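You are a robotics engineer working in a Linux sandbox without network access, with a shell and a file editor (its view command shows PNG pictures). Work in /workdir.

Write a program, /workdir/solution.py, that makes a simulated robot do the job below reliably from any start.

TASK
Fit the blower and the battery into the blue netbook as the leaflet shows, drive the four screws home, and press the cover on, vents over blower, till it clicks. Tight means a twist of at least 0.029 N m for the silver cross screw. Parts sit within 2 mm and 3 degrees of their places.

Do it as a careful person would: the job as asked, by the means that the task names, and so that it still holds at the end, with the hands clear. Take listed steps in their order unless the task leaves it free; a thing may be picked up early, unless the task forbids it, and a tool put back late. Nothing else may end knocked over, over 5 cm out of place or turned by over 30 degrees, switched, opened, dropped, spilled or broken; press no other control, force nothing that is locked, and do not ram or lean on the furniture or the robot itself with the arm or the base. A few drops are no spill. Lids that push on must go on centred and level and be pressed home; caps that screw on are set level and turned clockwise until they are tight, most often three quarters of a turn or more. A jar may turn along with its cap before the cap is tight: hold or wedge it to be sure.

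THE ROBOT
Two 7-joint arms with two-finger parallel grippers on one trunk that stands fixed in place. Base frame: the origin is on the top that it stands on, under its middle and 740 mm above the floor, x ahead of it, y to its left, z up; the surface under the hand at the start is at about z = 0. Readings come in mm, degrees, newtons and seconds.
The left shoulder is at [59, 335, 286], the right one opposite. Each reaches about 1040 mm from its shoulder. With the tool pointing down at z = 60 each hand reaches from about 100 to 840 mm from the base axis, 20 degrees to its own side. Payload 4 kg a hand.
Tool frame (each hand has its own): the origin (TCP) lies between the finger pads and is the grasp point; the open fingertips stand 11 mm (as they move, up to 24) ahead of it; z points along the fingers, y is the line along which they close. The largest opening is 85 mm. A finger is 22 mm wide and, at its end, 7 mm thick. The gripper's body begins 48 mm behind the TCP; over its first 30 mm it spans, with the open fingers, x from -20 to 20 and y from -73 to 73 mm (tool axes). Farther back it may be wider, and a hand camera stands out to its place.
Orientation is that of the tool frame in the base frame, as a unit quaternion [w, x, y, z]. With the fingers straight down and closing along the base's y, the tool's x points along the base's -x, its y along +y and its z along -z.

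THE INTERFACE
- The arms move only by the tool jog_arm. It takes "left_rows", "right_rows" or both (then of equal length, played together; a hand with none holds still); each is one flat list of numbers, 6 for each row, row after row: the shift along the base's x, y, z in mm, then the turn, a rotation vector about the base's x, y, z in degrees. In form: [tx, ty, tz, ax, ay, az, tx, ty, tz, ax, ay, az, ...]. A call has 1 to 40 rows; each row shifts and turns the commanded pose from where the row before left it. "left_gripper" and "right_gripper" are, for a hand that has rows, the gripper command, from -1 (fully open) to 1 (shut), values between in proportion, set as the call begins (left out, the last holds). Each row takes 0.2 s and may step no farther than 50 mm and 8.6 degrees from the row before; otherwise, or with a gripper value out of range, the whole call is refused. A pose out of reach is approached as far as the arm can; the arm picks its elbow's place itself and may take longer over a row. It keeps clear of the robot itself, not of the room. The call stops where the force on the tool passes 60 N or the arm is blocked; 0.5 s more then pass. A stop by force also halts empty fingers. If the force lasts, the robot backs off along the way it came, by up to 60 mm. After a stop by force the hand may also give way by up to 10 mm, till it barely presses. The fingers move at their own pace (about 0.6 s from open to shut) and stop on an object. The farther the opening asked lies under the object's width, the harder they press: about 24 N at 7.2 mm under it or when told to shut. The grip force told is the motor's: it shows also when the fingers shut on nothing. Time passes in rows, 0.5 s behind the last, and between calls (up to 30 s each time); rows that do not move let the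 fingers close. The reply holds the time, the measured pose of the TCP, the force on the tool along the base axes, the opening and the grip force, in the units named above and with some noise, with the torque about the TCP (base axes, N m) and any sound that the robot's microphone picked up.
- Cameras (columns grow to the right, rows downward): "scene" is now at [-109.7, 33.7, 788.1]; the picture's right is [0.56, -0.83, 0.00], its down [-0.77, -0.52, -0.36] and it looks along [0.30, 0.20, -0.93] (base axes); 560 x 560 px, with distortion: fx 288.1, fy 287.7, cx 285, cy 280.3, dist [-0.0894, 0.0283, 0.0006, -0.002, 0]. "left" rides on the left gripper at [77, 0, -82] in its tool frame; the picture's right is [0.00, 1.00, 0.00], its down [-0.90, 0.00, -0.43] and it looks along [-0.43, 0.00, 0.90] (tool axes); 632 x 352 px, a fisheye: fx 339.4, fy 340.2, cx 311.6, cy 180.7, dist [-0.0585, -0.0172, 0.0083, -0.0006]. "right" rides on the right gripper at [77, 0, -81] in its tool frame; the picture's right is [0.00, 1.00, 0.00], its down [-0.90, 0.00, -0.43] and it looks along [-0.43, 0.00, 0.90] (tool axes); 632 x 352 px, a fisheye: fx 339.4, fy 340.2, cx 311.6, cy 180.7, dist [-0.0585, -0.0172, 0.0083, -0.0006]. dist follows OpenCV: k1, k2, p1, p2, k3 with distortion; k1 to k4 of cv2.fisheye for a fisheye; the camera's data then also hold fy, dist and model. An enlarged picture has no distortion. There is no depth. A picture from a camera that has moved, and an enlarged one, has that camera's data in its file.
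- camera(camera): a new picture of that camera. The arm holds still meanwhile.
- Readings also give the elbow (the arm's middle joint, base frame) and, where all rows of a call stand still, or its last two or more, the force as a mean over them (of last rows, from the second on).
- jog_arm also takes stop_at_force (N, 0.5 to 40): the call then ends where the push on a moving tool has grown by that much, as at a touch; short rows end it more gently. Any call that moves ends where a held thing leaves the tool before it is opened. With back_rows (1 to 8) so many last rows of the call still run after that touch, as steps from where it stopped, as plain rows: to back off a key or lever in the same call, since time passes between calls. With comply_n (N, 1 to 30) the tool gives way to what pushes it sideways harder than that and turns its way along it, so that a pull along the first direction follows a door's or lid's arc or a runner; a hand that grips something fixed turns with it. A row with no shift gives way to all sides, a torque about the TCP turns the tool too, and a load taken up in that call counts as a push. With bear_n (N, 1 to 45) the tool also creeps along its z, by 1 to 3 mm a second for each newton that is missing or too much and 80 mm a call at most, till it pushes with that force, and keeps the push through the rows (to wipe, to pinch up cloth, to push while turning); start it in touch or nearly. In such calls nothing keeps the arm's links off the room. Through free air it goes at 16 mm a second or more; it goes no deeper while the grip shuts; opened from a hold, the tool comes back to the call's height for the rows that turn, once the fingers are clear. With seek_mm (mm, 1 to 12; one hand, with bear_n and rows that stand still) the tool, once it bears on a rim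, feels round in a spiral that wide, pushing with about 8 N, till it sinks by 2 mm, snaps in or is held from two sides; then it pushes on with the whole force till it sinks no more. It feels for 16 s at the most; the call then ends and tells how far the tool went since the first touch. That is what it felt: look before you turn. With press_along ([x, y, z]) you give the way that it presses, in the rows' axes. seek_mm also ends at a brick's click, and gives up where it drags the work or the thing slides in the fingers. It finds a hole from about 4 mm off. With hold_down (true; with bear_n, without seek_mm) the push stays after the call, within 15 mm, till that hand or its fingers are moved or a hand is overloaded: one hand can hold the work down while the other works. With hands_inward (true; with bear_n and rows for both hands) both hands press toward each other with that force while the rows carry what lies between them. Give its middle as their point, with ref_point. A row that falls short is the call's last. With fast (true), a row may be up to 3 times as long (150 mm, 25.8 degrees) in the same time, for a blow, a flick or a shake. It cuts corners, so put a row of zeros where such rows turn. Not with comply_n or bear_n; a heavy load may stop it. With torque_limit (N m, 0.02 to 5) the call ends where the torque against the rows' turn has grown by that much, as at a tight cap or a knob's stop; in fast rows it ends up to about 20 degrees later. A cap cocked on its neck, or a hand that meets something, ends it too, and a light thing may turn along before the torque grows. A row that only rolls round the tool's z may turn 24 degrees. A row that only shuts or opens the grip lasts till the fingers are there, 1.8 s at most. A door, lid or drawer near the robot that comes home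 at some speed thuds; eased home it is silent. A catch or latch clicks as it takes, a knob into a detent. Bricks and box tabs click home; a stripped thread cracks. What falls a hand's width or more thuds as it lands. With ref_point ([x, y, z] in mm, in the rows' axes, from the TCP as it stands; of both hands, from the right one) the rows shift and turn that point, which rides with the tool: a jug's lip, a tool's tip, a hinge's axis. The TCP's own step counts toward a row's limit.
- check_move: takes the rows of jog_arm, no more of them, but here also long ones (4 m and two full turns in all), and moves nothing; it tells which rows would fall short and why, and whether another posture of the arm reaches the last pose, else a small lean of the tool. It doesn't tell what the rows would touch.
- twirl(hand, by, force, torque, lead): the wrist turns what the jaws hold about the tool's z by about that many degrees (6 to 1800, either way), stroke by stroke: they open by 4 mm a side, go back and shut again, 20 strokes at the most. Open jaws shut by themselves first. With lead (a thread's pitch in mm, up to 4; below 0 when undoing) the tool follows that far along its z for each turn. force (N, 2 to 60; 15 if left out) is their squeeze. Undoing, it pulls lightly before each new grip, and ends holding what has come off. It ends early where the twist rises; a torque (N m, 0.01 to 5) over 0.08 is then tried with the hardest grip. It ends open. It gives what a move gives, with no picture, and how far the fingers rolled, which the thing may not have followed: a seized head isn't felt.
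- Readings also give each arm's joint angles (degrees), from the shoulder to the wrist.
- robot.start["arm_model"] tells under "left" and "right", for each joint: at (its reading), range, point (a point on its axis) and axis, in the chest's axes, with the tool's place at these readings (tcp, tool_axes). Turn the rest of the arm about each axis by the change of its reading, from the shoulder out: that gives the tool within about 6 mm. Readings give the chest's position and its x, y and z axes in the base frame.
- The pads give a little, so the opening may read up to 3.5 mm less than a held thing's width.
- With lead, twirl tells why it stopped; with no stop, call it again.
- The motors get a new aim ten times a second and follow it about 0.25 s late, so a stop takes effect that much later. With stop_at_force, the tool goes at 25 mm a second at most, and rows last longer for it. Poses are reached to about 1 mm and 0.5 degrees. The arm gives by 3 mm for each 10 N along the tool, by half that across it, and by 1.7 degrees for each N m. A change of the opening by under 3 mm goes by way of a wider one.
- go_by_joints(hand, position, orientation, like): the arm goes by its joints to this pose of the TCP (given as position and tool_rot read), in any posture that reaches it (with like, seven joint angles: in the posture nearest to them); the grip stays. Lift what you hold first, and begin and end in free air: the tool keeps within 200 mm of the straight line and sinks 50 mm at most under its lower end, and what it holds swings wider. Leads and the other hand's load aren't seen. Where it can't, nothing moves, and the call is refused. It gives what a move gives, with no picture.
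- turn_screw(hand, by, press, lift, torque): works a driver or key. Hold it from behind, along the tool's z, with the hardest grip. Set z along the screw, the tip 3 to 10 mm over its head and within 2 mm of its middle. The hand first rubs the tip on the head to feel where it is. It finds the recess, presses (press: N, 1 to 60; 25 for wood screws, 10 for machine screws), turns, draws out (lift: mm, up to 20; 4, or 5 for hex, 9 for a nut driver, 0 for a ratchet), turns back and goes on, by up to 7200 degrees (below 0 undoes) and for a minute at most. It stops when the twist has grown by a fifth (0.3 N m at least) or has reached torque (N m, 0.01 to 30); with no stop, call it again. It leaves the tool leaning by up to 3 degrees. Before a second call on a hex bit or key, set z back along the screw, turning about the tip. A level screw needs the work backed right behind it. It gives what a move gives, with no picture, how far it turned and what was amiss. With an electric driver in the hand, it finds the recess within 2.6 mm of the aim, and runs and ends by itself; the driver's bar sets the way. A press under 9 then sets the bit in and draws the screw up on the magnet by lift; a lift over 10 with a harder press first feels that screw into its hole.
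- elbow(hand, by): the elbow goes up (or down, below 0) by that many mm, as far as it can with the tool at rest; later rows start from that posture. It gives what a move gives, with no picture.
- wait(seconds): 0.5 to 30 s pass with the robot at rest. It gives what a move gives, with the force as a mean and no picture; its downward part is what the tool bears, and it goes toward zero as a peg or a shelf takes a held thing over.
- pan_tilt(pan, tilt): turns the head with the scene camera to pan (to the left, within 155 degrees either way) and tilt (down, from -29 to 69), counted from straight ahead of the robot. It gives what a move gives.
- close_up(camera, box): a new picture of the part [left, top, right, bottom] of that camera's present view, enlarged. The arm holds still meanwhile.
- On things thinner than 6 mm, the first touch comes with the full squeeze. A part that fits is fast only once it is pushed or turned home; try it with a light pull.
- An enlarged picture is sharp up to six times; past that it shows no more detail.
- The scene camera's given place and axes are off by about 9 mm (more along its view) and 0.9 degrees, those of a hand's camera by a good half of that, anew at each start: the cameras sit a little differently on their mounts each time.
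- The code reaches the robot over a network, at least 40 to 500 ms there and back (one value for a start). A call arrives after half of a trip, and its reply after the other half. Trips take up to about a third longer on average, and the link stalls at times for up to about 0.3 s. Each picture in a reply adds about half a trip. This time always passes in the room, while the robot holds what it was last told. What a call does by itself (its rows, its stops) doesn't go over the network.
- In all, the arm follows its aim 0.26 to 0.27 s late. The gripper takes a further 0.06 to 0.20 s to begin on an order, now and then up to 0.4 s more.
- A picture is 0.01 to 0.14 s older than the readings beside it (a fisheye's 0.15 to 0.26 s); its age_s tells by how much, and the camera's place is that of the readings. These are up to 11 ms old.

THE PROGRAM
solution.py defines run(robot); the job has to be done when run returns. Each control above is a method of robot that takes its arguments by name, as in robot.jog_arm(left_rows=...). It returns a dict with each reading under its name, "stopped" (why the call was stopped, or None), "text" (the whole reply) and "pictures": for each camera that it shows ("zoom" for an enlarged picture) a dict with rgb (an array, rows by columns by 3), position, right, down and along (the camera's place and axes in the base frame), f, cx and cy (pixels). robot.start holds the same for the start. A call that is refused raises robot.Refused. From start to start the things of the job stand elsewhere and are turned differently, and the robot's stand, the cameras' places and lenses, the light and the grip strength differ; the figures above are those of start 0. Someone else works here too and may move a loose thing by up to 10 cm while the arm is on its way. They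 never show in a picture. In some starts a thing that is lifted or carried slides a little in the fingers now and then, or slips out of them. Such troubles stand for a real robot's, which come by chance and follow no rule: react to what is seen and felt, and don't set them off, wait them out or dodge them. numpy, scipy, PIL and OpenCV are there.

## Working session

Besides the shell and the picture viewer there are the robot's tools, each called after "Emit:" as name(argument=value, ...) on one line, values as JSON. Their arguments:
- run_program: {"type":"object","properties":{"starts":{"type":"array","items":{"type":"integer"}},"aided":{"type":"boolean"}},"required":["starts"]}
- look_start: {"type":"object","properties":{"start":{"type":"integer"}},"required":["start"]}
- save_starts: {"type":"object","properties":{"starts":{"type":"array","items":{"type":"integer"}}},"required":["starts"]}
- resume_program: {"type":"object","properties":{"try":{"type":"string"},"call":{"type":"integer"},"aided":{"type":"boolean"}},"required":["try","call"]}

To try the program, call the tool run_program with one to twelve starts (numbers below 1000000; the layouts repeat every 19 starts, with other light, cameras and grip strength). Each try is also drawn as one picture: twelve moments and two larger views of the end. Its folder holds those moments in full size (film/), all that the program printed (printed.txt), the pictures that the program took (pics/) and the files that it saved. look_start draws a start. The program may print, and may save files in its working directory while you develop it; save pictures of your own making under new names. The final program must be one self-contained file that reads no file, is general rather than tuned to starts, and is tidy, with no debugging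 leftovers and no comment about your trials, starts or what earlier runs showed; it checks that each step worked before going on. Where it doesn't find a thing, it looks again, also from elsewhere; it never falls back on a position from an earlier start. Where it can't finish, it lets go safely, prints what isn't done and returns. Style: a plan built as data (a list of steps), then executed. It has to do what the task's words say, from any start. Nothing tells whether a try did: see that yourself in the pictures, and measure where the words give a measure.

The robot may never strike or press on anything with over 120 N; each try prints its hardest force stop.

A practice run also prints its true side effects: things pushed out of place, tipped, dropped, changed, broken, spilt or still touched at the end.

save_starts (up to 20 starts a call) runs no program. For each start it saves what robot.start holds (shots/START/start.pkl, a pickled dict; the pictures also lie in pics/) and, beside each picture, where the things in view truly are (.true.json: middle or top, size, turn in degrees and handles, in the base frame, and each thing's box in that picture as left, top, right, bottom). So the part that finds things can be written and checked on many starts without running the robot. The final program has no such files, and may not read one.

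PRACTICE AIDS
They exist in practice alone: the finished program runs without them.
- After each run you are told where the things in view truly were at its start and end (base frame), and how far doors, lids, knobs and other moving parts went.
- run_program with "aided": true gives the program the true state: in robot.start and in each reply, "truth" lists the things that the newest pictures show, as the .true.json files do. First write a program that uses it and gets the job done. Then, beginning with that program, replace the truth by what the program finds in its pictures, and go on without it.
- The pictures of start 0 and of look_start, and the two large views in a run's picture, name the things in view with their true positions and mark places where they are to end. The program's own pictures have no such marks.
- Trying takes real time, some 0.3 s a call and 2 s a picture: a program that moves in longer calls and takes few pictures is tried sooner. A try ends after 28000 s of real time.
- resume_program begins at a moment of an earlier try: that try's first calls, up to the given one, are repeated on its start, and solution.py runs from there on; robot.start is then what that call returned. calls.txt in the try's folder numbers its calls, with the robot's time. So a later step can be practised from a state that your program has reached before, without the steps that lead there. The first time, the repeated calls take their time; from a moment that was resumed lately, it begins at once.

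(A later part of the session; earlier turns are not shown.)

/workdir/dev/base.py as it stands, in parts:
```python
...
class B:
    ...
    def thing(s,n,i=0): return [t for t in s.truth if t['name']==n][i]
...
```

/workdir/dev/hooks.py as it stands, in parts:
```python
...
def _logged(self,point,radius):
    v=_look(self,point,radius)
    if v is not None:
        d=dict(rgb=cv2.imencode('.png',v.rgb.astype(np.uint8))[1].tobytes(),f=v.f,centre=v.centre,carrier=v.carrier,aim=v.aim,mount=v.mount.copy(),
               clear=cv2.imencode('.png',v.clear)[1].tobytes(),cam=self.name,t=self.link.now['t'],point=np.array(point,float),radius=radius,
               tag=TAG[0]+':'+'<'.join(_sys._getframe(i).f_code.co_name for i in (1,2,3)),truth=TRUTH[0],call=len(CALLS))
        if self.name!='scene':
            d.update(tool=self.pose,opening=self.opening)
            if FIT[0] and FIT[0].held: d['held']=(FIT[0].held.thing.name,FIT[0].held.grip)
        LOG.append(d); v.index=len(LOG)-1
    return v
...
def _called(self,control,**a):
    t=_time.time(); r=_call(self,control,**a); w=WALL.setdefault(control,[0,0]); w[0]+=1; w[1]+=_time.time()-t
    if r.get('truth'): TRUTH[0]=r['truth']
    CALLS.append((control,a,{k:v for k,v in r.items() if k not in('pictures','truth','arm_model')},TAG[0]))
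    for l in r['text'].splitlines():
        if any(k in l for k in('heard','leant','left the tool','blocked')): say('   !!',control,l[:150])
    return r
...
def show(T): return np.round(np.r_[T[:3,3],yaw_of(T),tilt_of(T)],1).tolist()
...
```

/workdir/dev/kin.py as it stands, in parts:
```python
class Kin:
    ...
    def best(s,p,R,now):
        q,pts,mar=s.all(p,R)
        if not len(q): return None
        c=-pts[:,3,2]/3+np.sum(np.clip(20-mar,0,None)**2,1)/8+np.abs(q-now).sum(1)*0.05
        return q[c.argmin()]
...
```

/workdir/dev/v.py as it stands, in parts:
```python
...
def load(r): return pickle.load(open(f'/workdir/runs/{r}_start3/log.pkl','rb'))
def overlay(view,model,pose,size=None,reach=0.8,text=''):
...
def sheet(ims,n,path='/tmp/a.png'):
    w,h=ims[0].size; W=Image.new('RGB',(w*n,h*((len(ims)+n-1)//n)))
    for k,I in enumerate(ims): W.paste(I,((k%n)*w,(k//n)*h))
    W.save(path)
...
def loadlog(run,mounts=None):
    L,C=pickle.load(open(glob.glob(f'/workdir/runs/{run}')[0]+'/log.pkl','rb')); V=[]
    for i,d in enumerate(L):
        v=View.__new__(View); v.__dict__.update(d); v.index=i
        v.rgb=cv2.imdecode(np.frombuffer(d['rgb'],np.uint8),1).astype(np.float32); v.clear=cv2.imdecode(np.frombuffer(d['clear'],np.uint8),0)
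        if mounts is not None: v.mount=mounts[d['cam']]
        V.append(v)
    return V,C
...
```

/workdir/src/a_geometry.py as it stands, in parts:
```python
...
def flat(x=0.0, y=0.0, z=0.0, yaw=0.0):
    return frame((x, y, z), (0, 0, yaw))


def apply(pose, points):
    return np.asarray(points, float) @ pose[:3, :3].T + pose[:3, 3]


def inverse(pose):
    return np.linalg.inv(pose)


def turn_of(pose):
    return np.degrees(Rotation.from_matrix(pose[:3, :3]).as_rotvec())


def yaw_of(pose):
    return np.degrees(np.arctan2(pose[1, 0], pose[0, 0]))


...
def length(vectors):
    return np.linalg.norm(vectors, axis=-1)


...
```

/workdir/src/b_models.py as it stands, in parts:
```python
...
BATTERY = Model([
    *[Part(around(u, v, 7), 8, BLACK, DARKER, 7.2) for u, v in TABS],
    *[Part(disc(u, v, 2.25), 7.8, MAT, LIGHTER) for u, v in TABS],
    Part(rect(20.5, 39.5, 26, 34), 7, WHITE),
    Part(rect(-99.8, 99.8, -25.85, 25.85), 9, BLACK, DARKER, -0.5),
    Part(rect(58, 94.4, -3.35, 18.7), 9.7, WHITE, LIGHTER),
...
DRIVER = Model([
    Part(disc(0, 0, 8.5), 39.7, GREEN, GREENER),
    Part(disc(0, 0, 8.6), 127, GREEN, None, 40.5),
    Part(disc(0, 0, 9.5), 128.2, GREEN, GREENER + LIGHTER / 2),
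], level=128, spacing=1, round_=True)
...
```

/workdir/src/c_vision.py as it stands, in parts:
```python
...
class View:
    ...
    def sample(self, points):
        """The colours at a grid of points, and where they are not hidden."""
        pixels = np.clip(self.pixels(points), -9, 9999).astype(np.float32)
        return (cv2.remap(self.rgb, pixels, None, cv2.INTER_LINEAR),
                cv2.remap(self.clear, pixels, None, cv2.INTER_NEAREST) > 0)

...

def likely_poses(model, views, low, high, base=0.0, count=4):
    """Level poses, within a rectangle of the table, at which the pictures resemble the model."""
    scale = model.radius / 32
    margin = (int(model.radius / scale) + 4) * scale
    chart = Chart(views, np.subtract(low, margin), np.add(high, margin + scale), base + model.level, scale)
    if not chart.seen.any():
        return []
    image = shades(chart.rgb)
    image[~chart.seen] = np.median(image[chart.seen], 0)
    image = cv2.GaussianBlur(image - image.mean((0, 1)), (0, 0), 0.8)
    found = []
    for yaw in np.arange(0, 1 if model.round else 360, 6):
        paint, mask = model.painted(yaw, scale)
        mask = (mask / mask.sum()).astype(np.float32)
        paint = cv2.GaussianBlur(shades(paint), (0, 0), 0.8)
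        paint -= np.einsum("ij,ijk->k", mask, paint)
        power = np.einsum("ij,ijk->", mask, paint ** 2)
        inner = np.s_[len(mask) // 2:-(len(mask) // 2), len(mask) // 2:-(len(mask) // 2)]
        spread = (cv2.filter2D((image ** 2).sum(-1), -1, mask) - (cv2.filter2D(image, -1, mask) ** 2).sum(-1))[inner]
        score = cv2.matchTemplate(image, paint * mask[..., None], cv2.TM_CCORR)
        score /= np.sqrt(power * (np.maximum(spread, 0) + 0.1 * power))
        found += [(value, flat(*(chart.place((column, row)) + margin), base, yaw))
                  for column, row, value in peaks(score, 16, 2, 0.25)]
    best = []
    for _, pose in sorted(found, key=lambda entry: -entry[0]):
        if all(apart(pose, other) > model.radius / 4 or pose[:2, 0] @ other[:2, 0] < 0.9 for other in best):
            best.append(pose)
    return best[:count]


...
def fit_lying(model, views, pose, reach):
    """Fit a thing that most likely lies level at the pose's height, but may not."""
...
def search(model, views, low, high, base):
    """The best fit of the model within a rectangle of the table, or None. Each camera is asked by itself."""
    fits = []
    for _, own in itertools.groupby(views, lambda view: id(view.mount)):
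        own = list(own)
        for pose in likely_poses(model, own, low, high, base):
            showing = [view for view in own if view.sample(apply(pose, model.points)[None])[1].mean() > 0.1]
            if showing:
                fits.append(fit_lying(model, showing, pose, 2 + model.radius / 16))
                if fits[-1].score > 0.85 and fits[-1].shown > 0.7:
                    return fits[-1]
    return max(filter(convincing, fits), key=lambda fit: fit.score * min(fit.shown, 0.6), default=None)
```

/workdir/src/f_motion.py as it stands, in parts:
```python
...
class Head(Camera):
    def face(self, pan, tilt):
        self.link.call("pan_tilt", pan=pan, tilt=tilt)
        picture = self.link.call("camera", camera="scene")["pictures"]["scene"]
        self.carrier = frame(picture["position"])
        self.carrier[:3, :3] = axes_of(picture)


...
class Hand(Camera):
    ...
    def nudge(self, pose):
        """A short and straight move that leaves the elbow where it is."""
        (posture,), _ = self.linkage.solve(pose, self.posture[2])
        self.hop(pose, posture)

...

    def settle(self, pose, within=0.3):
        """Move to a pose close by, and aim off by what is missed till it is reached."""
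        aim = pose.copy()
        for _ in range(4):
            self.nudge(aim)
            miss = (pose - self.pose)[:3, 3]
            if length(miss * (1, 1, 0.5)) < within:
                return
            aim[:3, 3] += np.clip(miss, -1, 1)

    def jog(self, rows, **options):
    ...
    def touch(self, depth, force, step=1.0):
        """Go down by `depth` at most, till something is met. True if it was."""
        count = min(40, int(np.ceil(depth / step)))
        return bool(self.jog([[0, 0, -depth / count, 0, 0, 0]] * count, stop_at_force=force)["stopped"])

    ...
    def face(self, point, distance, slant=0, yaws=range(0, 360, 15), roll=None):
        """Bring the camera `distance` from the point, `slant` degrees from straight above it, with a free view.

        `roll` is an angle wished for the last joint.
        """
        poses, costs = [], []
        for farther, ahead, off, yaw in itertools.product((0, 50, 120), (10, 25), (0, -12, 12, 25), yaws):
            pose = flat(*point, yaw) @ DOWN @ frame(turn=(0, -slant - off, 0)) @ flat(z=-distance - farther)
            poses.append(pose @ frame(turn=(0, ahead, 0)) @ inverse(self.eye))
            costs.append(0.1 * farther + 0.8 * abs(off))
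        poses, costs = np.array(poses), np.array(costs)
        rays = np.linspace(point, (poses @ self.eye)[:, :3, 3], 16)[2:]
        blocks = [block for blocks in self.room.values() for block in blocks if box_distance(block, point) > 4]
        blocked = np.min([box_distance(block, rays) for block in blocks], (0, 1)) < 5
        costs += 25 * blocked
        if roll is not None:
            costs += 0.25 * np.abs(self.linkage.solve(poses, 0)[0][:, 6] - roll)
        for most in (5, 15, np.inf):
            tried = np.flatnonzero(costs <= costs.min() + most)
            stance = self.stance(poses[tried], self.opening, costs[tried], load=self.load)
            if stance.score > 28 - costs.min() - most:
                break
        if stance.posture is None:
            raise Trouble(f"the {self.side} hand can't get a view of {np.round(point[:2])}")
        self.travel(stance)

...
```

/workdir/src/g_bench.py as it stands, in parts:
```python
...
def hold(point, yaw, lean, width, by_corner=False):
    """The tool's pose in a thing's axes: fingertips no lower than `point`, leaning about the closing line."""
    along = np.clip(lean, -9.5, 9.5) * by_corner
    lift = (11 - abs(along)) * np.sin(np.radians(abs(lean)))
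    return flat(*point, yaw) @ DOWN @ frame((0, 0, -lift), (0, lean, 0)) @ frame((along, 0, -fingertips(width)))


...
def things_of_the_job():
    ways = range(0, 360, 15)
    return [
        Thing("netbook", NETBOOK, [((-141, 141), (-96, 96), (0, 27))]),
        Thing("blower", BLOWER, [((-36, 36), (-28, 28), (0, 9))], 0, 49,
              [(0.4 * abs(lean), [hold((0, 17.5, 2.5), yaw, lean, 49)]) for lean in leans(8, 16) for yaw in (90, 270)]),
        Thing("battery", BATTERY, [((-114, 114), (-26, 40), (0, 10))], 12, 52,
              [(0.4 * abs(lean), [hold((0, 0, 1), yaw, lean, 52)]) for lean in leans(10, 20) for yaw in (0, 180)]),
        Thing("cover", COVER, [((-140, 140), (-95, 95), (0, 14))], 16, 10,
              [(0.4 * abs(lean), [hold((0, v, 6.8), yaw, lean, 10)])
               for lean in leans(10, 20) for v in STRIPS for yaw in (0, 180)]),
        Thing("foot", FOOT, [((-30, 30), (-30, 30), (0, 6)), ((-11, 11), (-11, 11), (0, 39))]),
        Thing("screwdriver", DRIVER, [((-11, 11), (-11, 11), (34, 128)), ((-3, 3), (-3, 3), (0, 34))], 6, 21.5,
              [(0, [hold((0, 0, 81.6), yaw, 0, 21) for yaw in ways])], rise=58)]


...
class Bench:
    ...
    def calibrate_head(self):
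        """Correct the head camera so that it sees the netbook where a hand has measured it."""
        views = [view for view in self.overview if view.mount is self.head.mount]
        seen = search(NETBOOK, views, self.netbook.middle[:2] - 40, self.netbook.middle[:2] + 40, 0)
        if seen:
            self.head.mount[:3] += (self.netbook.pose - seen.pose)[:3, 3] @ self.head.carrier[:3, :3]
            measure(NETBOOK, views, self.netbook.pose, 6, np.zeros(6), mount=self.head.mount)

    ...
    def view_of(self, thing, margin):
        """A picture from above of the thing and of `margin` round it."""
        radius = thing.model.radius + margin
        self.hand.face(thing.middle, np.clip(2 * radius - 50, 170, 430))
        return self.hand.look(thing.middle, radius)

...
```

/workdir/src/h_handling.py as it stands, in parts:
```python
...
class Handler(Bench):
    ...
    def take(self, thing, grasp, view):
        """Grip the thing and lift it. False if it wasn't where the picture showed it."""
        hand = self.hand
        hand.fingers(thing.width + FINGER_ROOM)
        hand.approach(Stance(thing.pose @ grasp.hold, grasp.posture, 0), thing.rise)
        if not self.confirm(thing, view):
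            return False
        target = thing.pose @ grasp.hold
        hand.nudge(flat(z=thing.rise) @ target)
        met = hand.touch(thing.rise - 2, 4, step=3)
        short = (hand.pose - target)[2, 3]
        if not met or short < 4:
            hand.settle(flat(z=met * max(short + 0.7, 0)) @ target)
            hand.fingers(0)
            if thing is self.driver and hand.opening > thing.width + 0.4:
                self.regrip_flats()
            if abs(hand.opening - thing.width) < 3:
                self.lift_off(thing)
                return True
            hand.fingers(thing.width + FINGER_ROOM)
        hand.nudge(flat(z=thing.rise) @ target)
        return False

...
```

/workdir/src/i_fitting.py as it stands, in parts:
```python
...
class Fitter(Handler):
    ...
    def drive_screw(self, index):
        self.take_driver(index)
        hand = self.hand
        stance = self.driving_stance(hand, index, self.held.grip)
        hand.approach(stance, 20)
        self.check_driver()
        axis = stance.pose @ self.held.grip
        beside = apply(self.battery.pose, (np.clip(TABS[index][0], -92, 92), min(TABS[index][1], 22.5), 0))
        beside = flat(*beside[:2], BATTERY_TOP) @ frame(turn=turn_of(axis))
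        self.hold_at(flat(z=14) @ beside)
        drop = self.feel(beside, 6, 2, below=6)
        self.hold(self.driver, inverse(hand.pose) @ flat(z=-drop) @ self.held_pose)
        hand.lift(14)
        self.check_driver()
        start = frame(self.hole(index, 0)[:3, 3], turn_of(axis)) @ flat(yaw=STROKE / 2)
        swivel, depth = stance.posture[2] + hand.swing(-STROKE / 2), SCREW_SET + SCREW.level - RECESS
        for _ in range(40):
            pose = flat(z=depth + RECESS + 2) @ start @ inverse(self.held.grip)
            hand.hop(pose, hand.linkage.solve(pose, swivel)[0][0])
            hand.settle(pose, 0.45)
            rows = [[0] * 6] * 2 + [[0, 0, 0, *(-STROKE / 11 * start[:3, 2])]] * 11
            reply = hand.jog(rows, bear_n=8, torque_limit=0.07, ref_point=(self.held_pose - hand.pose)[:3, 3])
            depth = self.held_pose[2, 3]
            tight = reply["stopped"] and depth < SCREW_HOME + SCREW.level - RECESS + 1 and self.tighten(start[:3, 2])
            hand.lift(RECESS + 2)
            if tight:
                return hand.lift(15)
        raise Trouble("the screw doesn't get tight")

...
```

```bash
cd /workdir; python3 - <<'EOF'
p='src/c_vision.py'; s=open(p).read()
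s=s.replace('''def likely_poses(model, views, low, high, base=0.0, count=4):
    """Level poses, within a rectangle of the table, at which the pictures resemble the model."""
    scale = model.radius / 32
''','''def likely_poses(model, views, low, high, base, yaws=range(0, 360, 6), cells=32):
    """Level poses, within a rectangle of the table, at which the pictures resemble the model; the best first."""
    scale = model.radius / cells
''')
s=s.replace("    for yaw in np.arange(0, 1 if model.round else 360, 6):\n","    for yaw in (0,) if model.round else yaws:\n")
s=s.replace("    return best[:count]\n","    return best[:4]\n")
s=s.replace('''        for pose in likely_poses(model, own, low, high, base):
            showing = [view for view in own if view.sample(apply(pose, model.points)[None])[1].mean() > 0.1]
            if showing:
                fits.append(fit_lying(model, showing, pose, 2 + model.radius / 16))
                if fits[-1].score > 0.85 and fits[-1].shown > 0.7:
                    return fits[-1]
''','''        for rough in likely_poses(model, own, low, high, base):
            showing = [view for view in own if view.sample(apply(rough, model.points)[None])[1].mean() > 0.1]
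            window = rough[:2, 3] + np.outer((-1, 1), (1, 1)) * model.radius / 16
            for pose in likely_poses(model, showing, *window, base, yaw_of(rough) + np.linspace(-4.5, 4.5, 7), 70)[:1]:
                fits.append(fit_lying(model, showing, pose, 2 + model.radius / 25))
                if fits[-1].score > 0.75 and fits[-1].shown > 0.7:
                    return fits[-1]
''')
open(p,'w').write(s)

p='src/f_motion.py'; s=open(p).read()
s=s.replace('''    def settle(self, pose, within=0.3):
        """Move to a pose close by, and aim off by what is missed till it is reached."""
        aim = pose.copy()
        for _ in range(4):
            self.nudge(aim)
            miss = (pose - self.pose)[:3, 3]
            if length(miss * (1, 1, 0.5)) < within:
                return
            aim[:3, 3] += np.clip(miss, -1, 1)
''','''    def settle(self, pose, within=0.6):
        """Move to a pose close by, and aim off by a part of what is missed till it is reached."""
        aim = pose
        for tries in range(3):
            miss = (pose - self.pose)[:3, 3]
            if length(miss * (1, 1, 0.6)) < within and length(turn_of(inverse(pose) @ self.pose)) < within:
                return
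            aim = flat(*np.clip(miss, -1, 1) / 2) @ aim if tries else pose
            self.nudge(aim)
''')
open(p,'w').write(s)

p='src/g_bench.py'; s=open(p).read()
s=s.replace("[((-11, 11), (-11, 11), (34, 128)), ((-3, 3), (-3, 3), (0, 34))]","[((-8, 8), (-8, 8), (34, 128)), ((-3, 3), (-3, 3), (0, 34))]")
s=s.replace('''        self.hand.face(thing.middle, np.clip(2 * radius - 50, 170, 430))
''','''        least, slant = (260, 20) if thing is self.foot else (170, 0)
        self.hand.face(thing.middle, np.clip(2 * radius - 50, least, 430), slant)
''')
open(p,'w').write(s)
p='src/f_motion.py'; s=open(p).read()
s=s.replace("(10, 25), (0, -12, 12, 25), yaws)","(10, 25), (0, -10, 12, 25), yaws)")
open(p,'w').write(s)

p='src/h_handling.py'; s=open(p).read()
s=s.replace("        hand.nudge(flat(z=thing.rise) @ target)\n        met =","        hand.settle(flat(z=thing.rise) @ target, 1.2)\n        met =")
s=s.replace("hand.settle(flat(z=met * max(short + 0.7, 0)) @ target)","hand.settle(flat(z=met * max(short + 0.7, 0)) @ target, 0.8)")
s=s.replace("met = hand.touch(thing.rise - 2, 4, step=3)","met = hand.touch(thing.rise - 4, 4, step=3)")
open(p,'w').write(s)
p='src/i_fitting.py'; s=open(p).read()
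s=s.replace("        if seen:\n            self.hold(","        if seen and seen[0].ring > 0.55:\n            self.hold(")
s=s.replace("            hand.settle(pose, 0.45)\n","            hand.settle(pose, 0.7)\n")
open(p,'w').write(s)
p='dev/hooks.py'; s=open(p).read()
s=s.replace("CALLS.append((control,a,","CALLS.append((control,{k:np.array(v) if isinstance(v,np.ndarray) else v for k,v in a.items()},")
s=s.replace("for i in (1,2,3))","for i in (2,3,4))")
open(p,'w').write(s)
EOF
cd dev; python3 - <<'EOF'
from v import *
V,C=loadlog('030_start0')
for i in (30,31,53,54,55):
    t=time.time(); v=V[i]; m=np.array([306,-12.]); f=search(BATTERY,[v],m-25,m+25,12); print(show(f.pose),f[1:],time.time()-t)
import pickle
S=pickle.load(open('../runs/030_start0/states.pkl','rb')); print({k:s['call'] for k,s in S.items()})
EOF
sed -n 325,331p ../runs/030_start0/calls.txt | cut -c1-200; cd ..; echo "RESUME=('030_start0',7); ONLY=(7,11)" > dev/r.py; ./build.sh dev/hooks.py dev/r.py
```

```text
[305.93 -12.19  12.     3.01   0.  ] (np.float64(0.9178571428571428), np.float64(0.9452054794520548)) 0.5986056327819824
[306.55 -11.98  12.     2.99   0.  ] (np.float64(0.8892857142857142), np.float64(0.9452054794520548)) 0.5925791263580322
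[306.37 -12.26  12.     3.01   0.  ] (np.float64(0.8642857142857143), np.float64(0.9452054794520548)) 0.5784733295440674
[306.75 -11.59  12.     3.04   0.  ] (np.float64(0.8214285714285714), np.float64(0.9452054794520548)) 0.5891401767730713
[306.3  -12.24  12.     3.02   0.  ] (np.float64(0.861003861003861), np.float64(0.8732876712328768)) 0.5510158538818359
{0: 0, 1: 58, 2: 90, 3: 178, 4: 215, 5: 253, 6: 291, 7: 328}
325 631.9 s go_by_joints
326 634.6 s go_by_joints
327 636.0 s wait
328 636.5 s close_up
329 640.1 s go_by_joints
330 641.6 s wait
331 642.1 s close_up
```

Emit:
resume_program(try="030_start0", call=328, aided=true)

```text
start 0: the program crashed; ended at 1204 s after 188 calls; force stops 0; side effects: nb driver is still touched; picture: runs/031_start0/film.png
truly, at the start (base frame, mm): netbook blower middle [326.0, -134.0, 4.0], turned -74.0 degrees; flat netbook battery middle [306.0, -5.0, 17.0], turned 3.0 degrees; silver cross screw middle [131.0, 125.0, 6.0], turned 73.0 degrees; silver cross screw middle [77.0, -204.0, 6.0], turned -126.0 degrees; silver cross screw middle [241.0, -81.0, 6.0], turned 109.0 degrees; silver cross screw middle [116.0, -67.0, 6.0], turned 140.0 degrees; blue netbook cover middle [177.0, 556.0, 23.0], turned 115.0 degrees; green cross screwdriver middle [488.0, -17.0, 70.0], turned -120.0 degrees; battery rest middle [306.0, -12.0, 6.0], turned 3.0 degrees; screwdriver foot middle [487.0, -17.0, 20.0], turned -120.0 degrees; blue netbook middle [285.0, 200.0, 13.0], turned -90.0 degrees; leaflet middle [579.0, 266.0, 133.0], turned -91.0 degrees; screw rail middle [200.0, -135.0, 9.0], turned -90.0 degrees
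truly, at the end (base frame, mm): netbook blower middle [328.0, 287.0, 14.0], turned -90.0 degrees; flat netbook battery middle [241.0, 201.0, 15.0], turned -90.0 degrees; silver cross screw middle [225.0, 309.0, 18.0], turned -83.0 degrees; silver cross screw middle [224.0, 95.0, 21.0], turned -126.0 degrees; silver cross screw middle [268.0, 262.0, 21.0], turned -13.0 degrees; silver cross screw middle [267.0, 142.0, 21.0], turned 136.0 degrees; blue netbook cover middle [177.0, 556.0, 23.0], turned 115.0 degrees; green cross screwdriver middle [226.0, 308.0, 87.0], turned 155.0 degrees; blue netbook middle [285.0, 202.0, 13.0], turned -90.0 degrees; leaflet middle [579.0, 266.0, 133.0], turned -91.0 degrees; battery rest middle [306.0, -12.0, 6.0], turned 3.0 degrees; screwdriver foot middle [487.0, -17.0, 20.0], turned -120.0 degrees
Traceback (most recent call last):
  File "solution.py", line 1773, in run
    try: _run(robot)
         ~~~~^^^^^^^
  File "solution.py", line 1672, in run
    step.action(*step.arguments)
    ~~~~~~~~~~~^^^^^^^^^^^^^^^^^
  File "solution.py", line 1763, in action
    try: return step.action(*a)
                ~~~~~~~~~~~^^^^
  File "solution.py", line 1616, in drive_screw
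    raise Trouble("the screw doesn't get tight")
<run_path>.Trouble: the screw doesn't get tight
```

```bash
cd /workdir; cut -c1-230 runs/031_start0/trace.txt
```

```text
[0 p0 t0] STEP 7 drive the screw in hole 1 home
[0 p0 t0]   best_grasp screwdriver -> Grasp(right [0.0, 0.0, 106.0, -90.0, 0.0] [36.0, 41.0, 0.0, 85.0, -0.0, 54.0, 54.0] -4)
[0 p0 t0]   driving_stance right 0 -> Stance([225.2, 307.5, 130.0, -120.0, 0.0] [75.0, 57.0, 0.0, 47.0, -0.0, 76.0, -15.0] 36)
[0 p0 t0]   best_grasp screwdriver -> Grasp(left [0.0, 0.0, 106.0, -90.0, 0.0] [39.0, 43.0, 0.0, 80.0, 0.0, 57.0, -129.0] -14)
[0 p0 t0]   driving_stance left 0 -> Stance([232.5, 306.5, 129.8, -120.0, 4.0] [8.0, 4.0, 0.0, 144.0, 0.0, 36.0, -68.0] 7)
[0 p0 t0]   best_grasp screwdriver -> Grasp(right [0.0, 0.0, 106.0, -90.0, 0.0] [36.0, 41.0, 0.0, 85.0, -0.0, 54.0, 54.0] -4)
[0 p0 t0]   use right -> right
[3 p1 t642]   search FOOT [p0] -> Fit([487.7, -16.1, 0.0, 1.6, 0.0] 0.89 0.85)
[3 p1 t642]   best_grasp screwdriver -> Grasp(right [0.0, 0.0, 106.0, -90.0, 0.0] [36.0, 41.0, 0.0, 85.0, -0.0, 54.0, 54.0] 4)
[4 p1 t644]   jog {'right_gripper': 0.16666666666666674} [450.9, 21.2, 153.2, 134.7, 173.0] open 35.2 [0.3, -0.5, 0.5] [0.01, -0.02, 0.01] 
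[9 p2 t651]   fit_lying FOOT [p0 p1] -> Fit([487.7, -16.2, 0.0, 3.9, 0.0] 0.84 1.00)
[9 p2 t651]   measure FOOT [p1] -> Fit([487.7, -16.2, 0.0, 3.9, 0.0] 0.76 1.00)
[12 p2 t660]   jog {'right_gripper': 1.0} [487.8, -15.9, 112.2, 90.0, 180.0] open 22.9 [-0.3, 0.6, 0.4] [-0.02, 0.0, 0.03] 
[13 p2 t661]   jog {'right_gripper': 0.16666666666666674} [487.8, -15.9, 112.1, 90.0, 180.0] open 35.2 [-0.3, 0.5, -0.5] [0.0, 0.0, 0.03] 
[15 p2 t665]   jog {'right_gripper': 1.0} [487.6, -15.5, 112.1, 112.6, 179.8] open 22.1 [-1.0, -0.1, 0.3] [-0.07, 0.03, 0.01] 
[15 p2 t665]   hold screwdriver [-0.6, -0.0, 106.1, 112.6, 179.8] -> None
[16 p2 t666]   take screwdriver -> True
[16 p2 t666]   driving_stance right 0 -> Stance([225.2, 308.3, 130.1, -112.4, 0.2] [76.0, 57.0, 0.0, 46.0, 0.0, 76.0, -8.0] 35)
[20 p3 t675]   measure DRIVER [p2] -> Fit([225.5, 308.4, 44.5, -45.2, 0.8] 0.56 0.47)
[20 p3 t675]   hold screwdriver [0.4, 0.2, 105.9, 112.6, 179.1] -> None
[26 p3 t687]   feel [225.0, 292.6, 19.0, -45.0, 0.9] 6 -> 0.67
[26 p3 t687]   hold screwdriver [0.4, 0.1, 106.6, 112.6, 179.1] -> None
[29 p4 t690]   measure DRIVER [p3] -> Fit([225.7, 293.9, 33.0, -45.2, 2.2] 0.61 0.45)
[29 p4 t690]   hold screwdriver [1.3, 0.2, 106.1, 112.6, 177.7] -> None
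[34 p4 t701]   jog {'bear_n': 8, 'torque_limit': 0.07} [227.4, 308.8, 23.5, -91.7, 1.2] open 22.1 [1.1, -0.8, 8.4] [-0.07, -0.09, 0.03] 
[37 p4 t712]   jog {'bear_n': 8, 'torque_limit': 0.07} [226.9, 308.5, 23.3, -92.0, 0.9] open 22.1 [0.2, -0.7, 8.2] [-0.1, -0.04, -0.03] 
[43 p4 t726]   jog {'bear_n': 8, 'torque_limit': 0.07} [225.4, 308.4, 26.1, -92.0, 1.0] open 22.1 [0.8, 0.9, 8.3] [-0.15, 0.08, 0.01] 
[49 p4 t741]   jog {'bear_n': 8, 'torque_limit': 0.07} [226.8, 309.0, 22.9, -92.1, 1.6] open 22.1 [1.2, -0.3, 6.5] [-0.07, -0.1, 0.0] 
[55 p4 t756]   jog {'bear_n': 8, 'torque_limit': 0.07} [226.9, 308.8, 22.8, -92.0, 1.3] open 22.1 [2.0, -1.1, 15.4] [-0.06, -0.16, 0.02] 
[58 p4 t766]   jog {'bear_n': 8, 'torque_limit': 0.07} [226.5, 308.2, 22.6, -92.0, 1.1] open 22.1 [0.1, -0.9, 6.8] [-0.05, 0.11, 0.0] 
[61 p4 t777]   jog {'bear_n': 8, 'torque_limit': 0.07} [226.4, 308.5, 22.4, -91.9, 1.3] open 22.1 [0.0, -1.4, 7.3] [-0.08, 0.0, 0.0] 
[67 p4 t792]   jog {'bear_n': 8, 'torque_limit': 0.07} [226.1, 308.2, 22.4, -91.9, 1.4] open 21.5 [1.2, 0.8, 7.5] [0.08, -0.06, -0.02] 
[70 p4 t802]   jog {'bear_n': 8, 'torque_limit': 0.07} [226.5, 308.7, 22.2, -91.9, 1.1] open 21.5 [-0.1, 0.0, 7.9] [0.0, -0.06, 0.03] 
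[73 p4 t813]   jog {'bear_n': 8, 'torque_limit': 0.07} [226.8, 309.0, 22.0, -92.0, 1.1] open 21.5 [1.3, -1.6, 9.0] [-0.14, -0.02, 0.01] 
[76 p4 t823]   jog {'bear_n': 8, 'torque_limit': 0.07} [225.8, 309.4, 24.5, -91.7, 0.8] open 21.5 [0.2, -1.3, 7.6] [-0.09, 0.06, -0.01] 
[79 p4 t834]   jog {'bear_n': 8, 'torque_limit': 0.07} [226.2, 308.7, 24.4, -92.0, 1.1] open 21.5 [0.0, -1.4, 8.0] [-0.16, 0.05, -0.01] 
[82 p4 t845]   jog {'bear_n': 8, 'torque_limit': 0.07} [225.4, 308.6, 18.3, -92.0, 1.0] open 21.5 [-1.4, -1.5, 7.9] [-0.12, 0.12, 0.0] 
[88 p4 t861]   jog {'bear_n': 8, 'torque_limit': 0.07} [225.5, 308.7, 18.2, -91.8, 1.1] open 21.5 [0.5, -2.7, 8.0] [-0.14, 0.0, 0.0] 
[91 p4 t874]   jog {'bear_n': 8, 'torque_limit': 0.07} [227.0, 306.9, 18.0, -91.9, 1.0] open 21.5 [1.1, -1.7, 6.9] [-0.25, -0.02, 0.05] 
[96 p4 t888]   jog {'bear_n': 8, 'torque_limit': 0.07} [228.0, 306.0, 18.0, -92.0, 1.1] open 21.5 [-0.6, -4.1, 7.1] [-0.17, -0.01, 0.0] 
[99 p4 t901]   jog {'bear_n': 8, 'torque_limit': 0.07} [227.1, 307.0, 18.1, -91.8, 0.9] open 21.1 [0.9, -0.8, 7.2] [-0.21, -0.07, 0.01] 
[102 p4 t913]   jog {'bear_n': 8, 'torque_limit': 0.07} [228.0, 306.4, 18.0, -92.2, 0.6] open 21.1 [0.6, -3.4, 8.1] [-0.42, -0.06, 0.07] 
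[108 p4 t930]   jog {'bear_n': 8, 'torque_limit': 0.07} [226.1, 308.4, 18.1, -92.0, 1.1] open 21.1 [1.2, -0.7, 8.1] [-0.06, -0.07, 0.02] 
[113 p4 t945]   jog {'bear_n': 8, 'torque_limit': 0.07} [225.7, 309.2, 18.0, -92.2, 0.9] open 21.1 [1.6, -1.4, 8.9] [-0.07, -0.04, 0.02] 
[116 p4 t957]   jog {'bear_n': 8, 'torque_limit': 0.07} [227.2, 307.2, 18.0, -91.9, 0.8] open 21.1 [0.9, -3.0, 7.8] [-0.25, -0.1, 0.04] 
[119 p4 t969]   jog {'bear_n': 8, 'torque_limit': 0.07} [227.8, 306.8, 18.0, -92.0, 1.2] open 21.1 [0.9, -4.4, 9.2] [-0.37, -0.1, 0.03] 
[124 p4 t984]   jog {'bear_n': 8, 'torque_limit': 0.07} [226.3, 308.5, 18.2, -92.1, 0.8] open 21.1 [0.8, -0.5, 7.7] [-0.16, -0.01, -0.02] 
[127 p4 t996]   jog {'bear_n': 8, 'torque_limit': 0.07} [226.8, 307.6, 18.0, -91.8, 0.7] open 21.1 [0.5, -1.0, 7.6] [-0.19, -0.01, 0.02] 
[130 p4 t1009]   jog {'bear_n': 8, 'torque_limit': 0.07} [227.1, 307.6, 18.0, -91.9, 0.9] open 21.1 [1.1, -1.3, 7.2] [-0.21, 0.02, 0.04] 
[135 p4 t1023]   jog {'bear_n': 8, 'torque_limit': 0.07} [226.2, 308.4, 17.9, -92.0, 1.0] open 21.1 [1.1, -1.2, 7.7] [-0.11, -0.04, 0.0] 
[141 p4 t1038]   jog {'bear_n': 8, 'torque_limit': 0.07} [226.4, 308.7, 18.2, -92.1, 1.4] open 21.1 [1.9, 0.1, 6.5] [-0.01, -0.05, -0.03] 
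[144 p4 t1050]   jog {'bear_n': 8, 'torque_limit': 0.07} [226.5, 308.2, 18.1, -91.9, 1.0] open 21.1 [0.9, -0.5, 8.0] [-0.14, 0.04, 0.01] 
[147 p4 t1062]   jog {'bear_n': 8, 'torque_limit': 0.07} [226.9, 307.6, 18.3, -92.0, 0.8] open 21.1 [1.2, -2.3, 9.2] [-0.22, -0.03, 0.06] 
[150 p4 t1074]   jog {'bear_n': 8, 'torque_limit': 0.07} [226.7, 308.8, 18.0, -91.7, 0.8] open 21.1 [1.6, -0.6, 8.6] [-0.13, -0.02, -0.01] 
[153 p4 t1086]   jog {'bear_n': 8, 'torque_limit': 0.07} [226.2, 309.1, 18.2, -91.8, 1.0] open 21.1 [0.0, -0.4, 7.3] [-0.17, -0.01, 0.02] 
[159 p4 t1102]   jog {'bear_n': 8, 'torque_limit': 0.07} [227.4, 306.8, 18.0, -91.9, 0.9] open 21.1 [1.4, -1.3, 8.6] [-0.13, -0.06, 0.05] 
[162 p4 t1114]   jog {'bear_n': 8, 'torque_limit': 0.07} [226.6, 309.1, 18.4, -92.1, 1.1] open 21.1 [0.1, 0.0, 5.8] [-0.13, -0.01, 0.0] 
[165 p4 t1126]   jog {'bear_n': 8, 'torque_limit': 0.07} [226.7, 309.1, 18.1, -91.7, 1.2] open 21.1 [1.4, -1.2, 8.9] [-0.15, -0.04, 0.02] 
[168 p4 t1138]   jog {'bear_n': 8, 'torque_limit': 0.07} [226.7, 308.7, 18.2, -91.9, 0.9] open 21.1 [1.4, -1.1, 8.2] [-0.09, -0.01, 0.08] 
[171 p4 t1150]   jog {'bear_n': 8, 'torque_limit': 0.07} [226.3, 308.3, 18.2, -91.8, 0.9] open 21.1 [0.0, -1.4, 6.7] [-0.1, -0.02, -0.01] 
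[174 p4 t1162]   jog {'bear_n': 8, 'torque_limit': 0.07} [226.8, 307.7, 18.1, -91.7, 1.0] open 21.1 [0.6, -1.8, 6.7] [-0.14, -0.07, 0.0] 
[180 p4 t1177]   jog {'bear_n': 8, 'torque_limit': 0.07} [226.7, 307.8, 18.0, -92.0, 0.8] open 21.1 [1.8, -1.5, 7.6] [-0.19, 0.01, 0.02] 
[183 p4 t1189]   jog {'bear_n': 8, 'torque_limit': 0.07} [226.9, 307.7, 18.0, -92.0, 0.8] open 21.1 [0.1, -0.8, 9.1] [-0.19, 0.03, 0.07] 
[187 p4 t1203]   jog {'bear_n': 8, 'torque_limit': 0.07} [226.8, 308.2, 18.2, -91.9, 1.1] open 21.1 [0.9, -2.5, 8.8] [-0.11, 0.04, 0.06] 
[188 p4 t1204] TROUBLE Trouble("the screw doesn't get tight") at drive_screw
[188 p4 t1204] END wall 1070 cpu 3 {'go_by_joints': (134, 329), 'wait': (4, 3), 'close_up': (4, 5), 'jog_arm': (46, 343)}
```

```bash
cd /workdir; ls -la --time-style=full-iso runs/029_start*/ | cut -c30-120; ls -la --time-style=full-iso runs/029_start4/pics | head -5;  ls -la --time-style=full-iso runs/029_start7/pics | head -5; ls -la --time-style=full-iso runs/029_start0/pics | head -5; for d in runs/028_*; do stat -c '%y %n' $d/log.pkl; done; ls -la --time-style=full-iso runs/031_start0
```

```text
 4096 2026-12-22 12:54:42.806845456 +0000 .
 4096 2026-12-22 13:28:07.822930024 +0000 ..
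 1101 1970-01-01 00:00:00.000000000 +0000 calls.txt
 4096 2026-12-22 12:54:42.794845456 +0000 film
03776 1970-01-01 00:00:00.000000000 +0000 film.png
06209 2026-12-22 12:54:35.262948447 +0000 log.pkl
 4096 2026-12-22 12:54:12.345519355 +0000 pics
  333 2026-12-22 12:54:34.934845124 +0000 printed.txt
59630 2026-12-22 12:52:17.138776563 +0000 solution.py
 9049 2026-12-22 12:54:35.267437480 +0000 state.pkl



4096 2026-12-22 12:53:12.878841663 +0000 .
4096 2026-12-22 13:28:07.822930024 +0000 ..
 773 1970-01-01 00:00:00.000000000 +0000 calls.txt
4096 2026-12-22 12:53:12.726841657 +0000 film
3161 1970-01-01 00:00:00.000000000 +0000 film.png
7597 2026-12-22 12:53:05.662841359 +0000 log.pkl
4096 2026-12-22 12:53:00.082486579 +0000 pics
 571 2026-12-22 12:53:05.665715942 +0000 printed.txt
9630 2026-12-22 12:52:18.769916900 +0000 solution.py
6704 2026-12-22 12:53:05.665715942 +0000 state.pkl



 4096 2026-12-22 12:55:07.986846518 +0000 .
 4096 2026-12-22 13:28:07.822930024 +0000 ..
 1564 1970-01-01 00:00:00.000000000 +0000 calls.txt
 4096 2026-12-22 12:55:07.974846518 +0000 film
13711 1970-01-01 00:00:00.000000000 +0000 film.png
94816 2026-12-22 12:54:58.886846134 +0000 log.pkl
 4096 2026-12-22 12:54:34.156028855 +0000 pics
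  362 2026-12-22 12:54:58.430846115 +0000 printed.txt
59630 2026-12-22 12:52:19.873920070 +0000 solution.py
 9551 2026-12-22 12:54:58.891545478 +0000 state.pkl
total 9172
drwxr-xr-x 2 agent agent   4096 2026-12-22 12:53:00.082486579 +0000 .
drwxr-xr-x 4 agent agent   4096 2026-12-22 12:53:12.878841663 +0000 ..
-rw-r--r-- 1 agent agent    272 1970-01-01 00:00:00.000000000 +0000 000_left.json
-rw-r--r-- 1 agent agent 278391 1970-01-01 00:00:00.000000000 +0000 000_left.png
total 14684
drwxr-xr-x 2 agent agent   4096 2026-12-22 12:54:34.156028855 +0000 .
drwxr-xr-x 4 agent agent   4096 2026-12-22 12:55:07.986846518 +0000 ..
-rw-r--r-- 1 agent agent    270 1970-01-01 00:00:00.000000000 +0000 000_left.json
-rw-r--r-- 1 agent agent 265320 1970-01-01 00:00:00.000000000 +0000 000_left.png
total 11432
drwxr-xr-x 2 agent agent   4096 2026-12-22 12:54:12.345519355 +0000 .
drwxr-xr-x 4 agent agent   4096 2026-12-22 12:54:42.806845456 +0000 ..
-rw-r--r-- 1 agent agent    265 1970-01-01 00:00:00.000000000 +0000 000_left.json
-rw-r--r-- 1 agent agent 264518 1970-01-01 00:00:00.000000000 +0000 000_left.png
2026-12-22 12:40:34.030809656 +0000 runs/028_start28/log.pkl
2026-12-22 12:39:48.179041036 +0000 runs/028_start29/log.pkl
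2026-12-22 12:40:32.129158041 +0000 runs/028_start30/log.pkl
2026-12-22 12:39:52.354807898 +0000 runs/028_start32/log.pkl
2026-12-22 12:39:50.830807834 +0000 runs/028_start33/log.pkl
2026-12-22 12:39:46.046807632 +0000 runs/028_start34/log.pkl
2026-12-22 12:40:13.558808793 +0000 runs/028_start35/log.pkl
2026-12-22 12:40:12.030808728 +0000 runs/028_start36/log.pkl
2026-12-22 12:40:11.510808706 +0000 runs/028_start37/log.pkl
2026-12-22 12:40:13.754808801 +0000 runs/028_start50/log.pkl
total 5716
drwxr-xr-x  4 agent agent    4096 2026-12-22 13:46:52.734977471 +0000 .
drwxr-xr-x 69 agent agent    4096 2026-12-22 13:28:07.822930024 +0000 ..
-rw-r--r--  1 agent agent   11716 1970-01-01 00:00:00.000000000 +0000 calls.txt
drwxr-xr-x  2 agent agent    4096 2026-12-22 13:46:52.718977471 +0000 film
-rw-r--r--  1 agent agent 1131147 1970-01-01 00:00:00.000000000 +0000 film.png
-rw-r--r--  1 agent agent 2293970 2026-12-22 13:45:58.258975174 +0000 log.pkl
drwxr-xr-x  2 agent agent    4096 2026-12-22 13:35:12.199282559 +0000 pics
-rw-r--r--  1 agent agent     692 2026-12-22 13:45:58.262975174 +0000 printed.txt
-rw-r--r--  1 agent agent   87289 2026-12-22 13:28:07.830930025 +0000 solution.py
-rw-r--r--  1 agent agent 2288612 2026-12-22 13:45:58.262219169 +0000 states.pkl
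-rw-r--r--  1 agent agent    7996 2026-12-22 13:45:58.254975173 +0000 trace.txt
```

```bash
cd /workdir/dev; python3 - <<'EOF'
from v import *
V,C=loadlog('031_start0')
ims=[]
for v in V[1:]:
    if hasattr(v,'held'): ims.append(overlay(v,DRIVER,v.tool@v.held[1],630,text=str(v.index)))
    else: ims.append(overlay(v,None,None,630))
sheet(ims,3)
for i in range(29,50): c,a,r,_=C[i]; print(i,c,r['t'],np.round(a.get('position',0),1),r['right_position'],r['right_joint angles'])
EOF
```

```text
29 go_by_joints 693.2 [222.9 308.6 135.1] [223.7, 308.3, 134.8] [65.7, 62.0, -35.5, 42.9, 32.6, 83.0, 25.0]
30 go_by_joints 694.5 [222.9 308.6 135.1] [223.6, 308.3, 134.9] [65.7, 62.0, -35.5, 43.0, 32.6, 82.9, 25.0]
31 go_by_joints 695.7 [222.6 308.8 135.2] [223.6, 308.3, 134.8] [65.7, 62.0, -35.5, 43.0, 32.6, 82.9, 25.0]
32 go_by_joints 696.9 [222.2 309.  135.4] [222.3, 309.1, 134.6] [65.9, 62.0, -35.4, 42.8, 32.6, 83.0, 24.9]
33 jog_arm 700.8 0 [228.5, 308.5, 129.6] [68.4, 59.2, -18.9, 44.8, 15.2, 78.0, -60.7]
34 go_by_joints 702.1 [228.5 308.5 134.6] [228.3, 308.3, 134.5] [68.4, 58.9, -18.9, 44.6, 15.0, 78.6, -60.6]
35 go_by_joints 707.6 [222.9 308.6 134.6] [223.3, 309.0, 134.1] [66.0, 61.6, -34.1, 43.5, 31.5, 82.1, 25.2]
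36 jog_arm 711.6 0 [229.1, 308.4, 129.4] [68.5, 59.2, -17.7, 44.5, 13.7, 78.2, -60.1]
37 go_by_joints 713.0 [229.1 308.4 134.4] [230.2, 308.1, 134.6] [68.4, 59.2, -17.7, 43.5, 13.5, 79.3, -59.7]
38 go_by_joints 718.5 [222.9 308.6 134.4] [222.7, 309.4, 134.7] [66.3, 62.0, -34.2, 42.4, 31.5, 83.1, 25.6]
39 go_by_joints 719.7 [222.9 308.6 134.4] [222.8, 309.4, 134.6] [66.3, 62.0, -34.2, 42.4, 31.5, 83.1, 25.6]
40 go_by_joints 721.0 [223.  308.3 134.3] [222.8, 309.4, 134.6] [66.3, 62.0, -34.2, 42.4, 31.5, 83.1, 25.6]
41 go_by_joints 722.4 [223.  307.9 134.2] [223.8, 308.7, 134.0] [66.1, 62.0, -34.2, 42.6, 31.5, 83.0, 25.6]
42 jog_arm 726.3 0 [228.1, 308.0, 132.2] [68.4, 59.0, -17.9, 44.6, 13.5, 78.3, -60.0]
43 go_by_joints 727.6 [228.1 308.  137.2] [228.8, 308.5, 137.1] [68.4, 59.1, -17.9, 43.3, 13.2, 79.7, -59.7]
44 go_by_joints 733.0 [222.9 308.6 137.2] [223.8, 308.0, 136.9] [64.9, 62.0, -37.7, 43.4, 34.3, 83.0, 24.1]
45 go_by_joints 734.3 [222.9 308.6 137.2] [223.7, 308.0, 136.8] [64.9, 62.0, -37.7, 43.4, 34.3, 83.0, 24.1]
46 go_by_joints 735.5 [222.5 309.  137.4] [223.7, 308.0, 136.8] [64.9, 62.0, -37.7, 43.4, 34.3, 83.0, 24.1]
47 go_by_joints 736.9 [222.1 309.3 137.6] [222.7, 309.3, 137.8] [65.1, 62.1, -37.7, 43.0, 34.3, 83.3, 24.1]
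48 jog_arm 740.7 0 [227.6, 308.2, 129.0] [67.8, 59.2, -20.9, 45.4, 17.0, 77.7, -62.1]
49 go_by_joints 742.0 [227.6 308.2 134. ] [228.4, 307.9, 134.3] [67.7, 59.0, -20.8, 44.9, 16.8, 78.4, -61.9]
```

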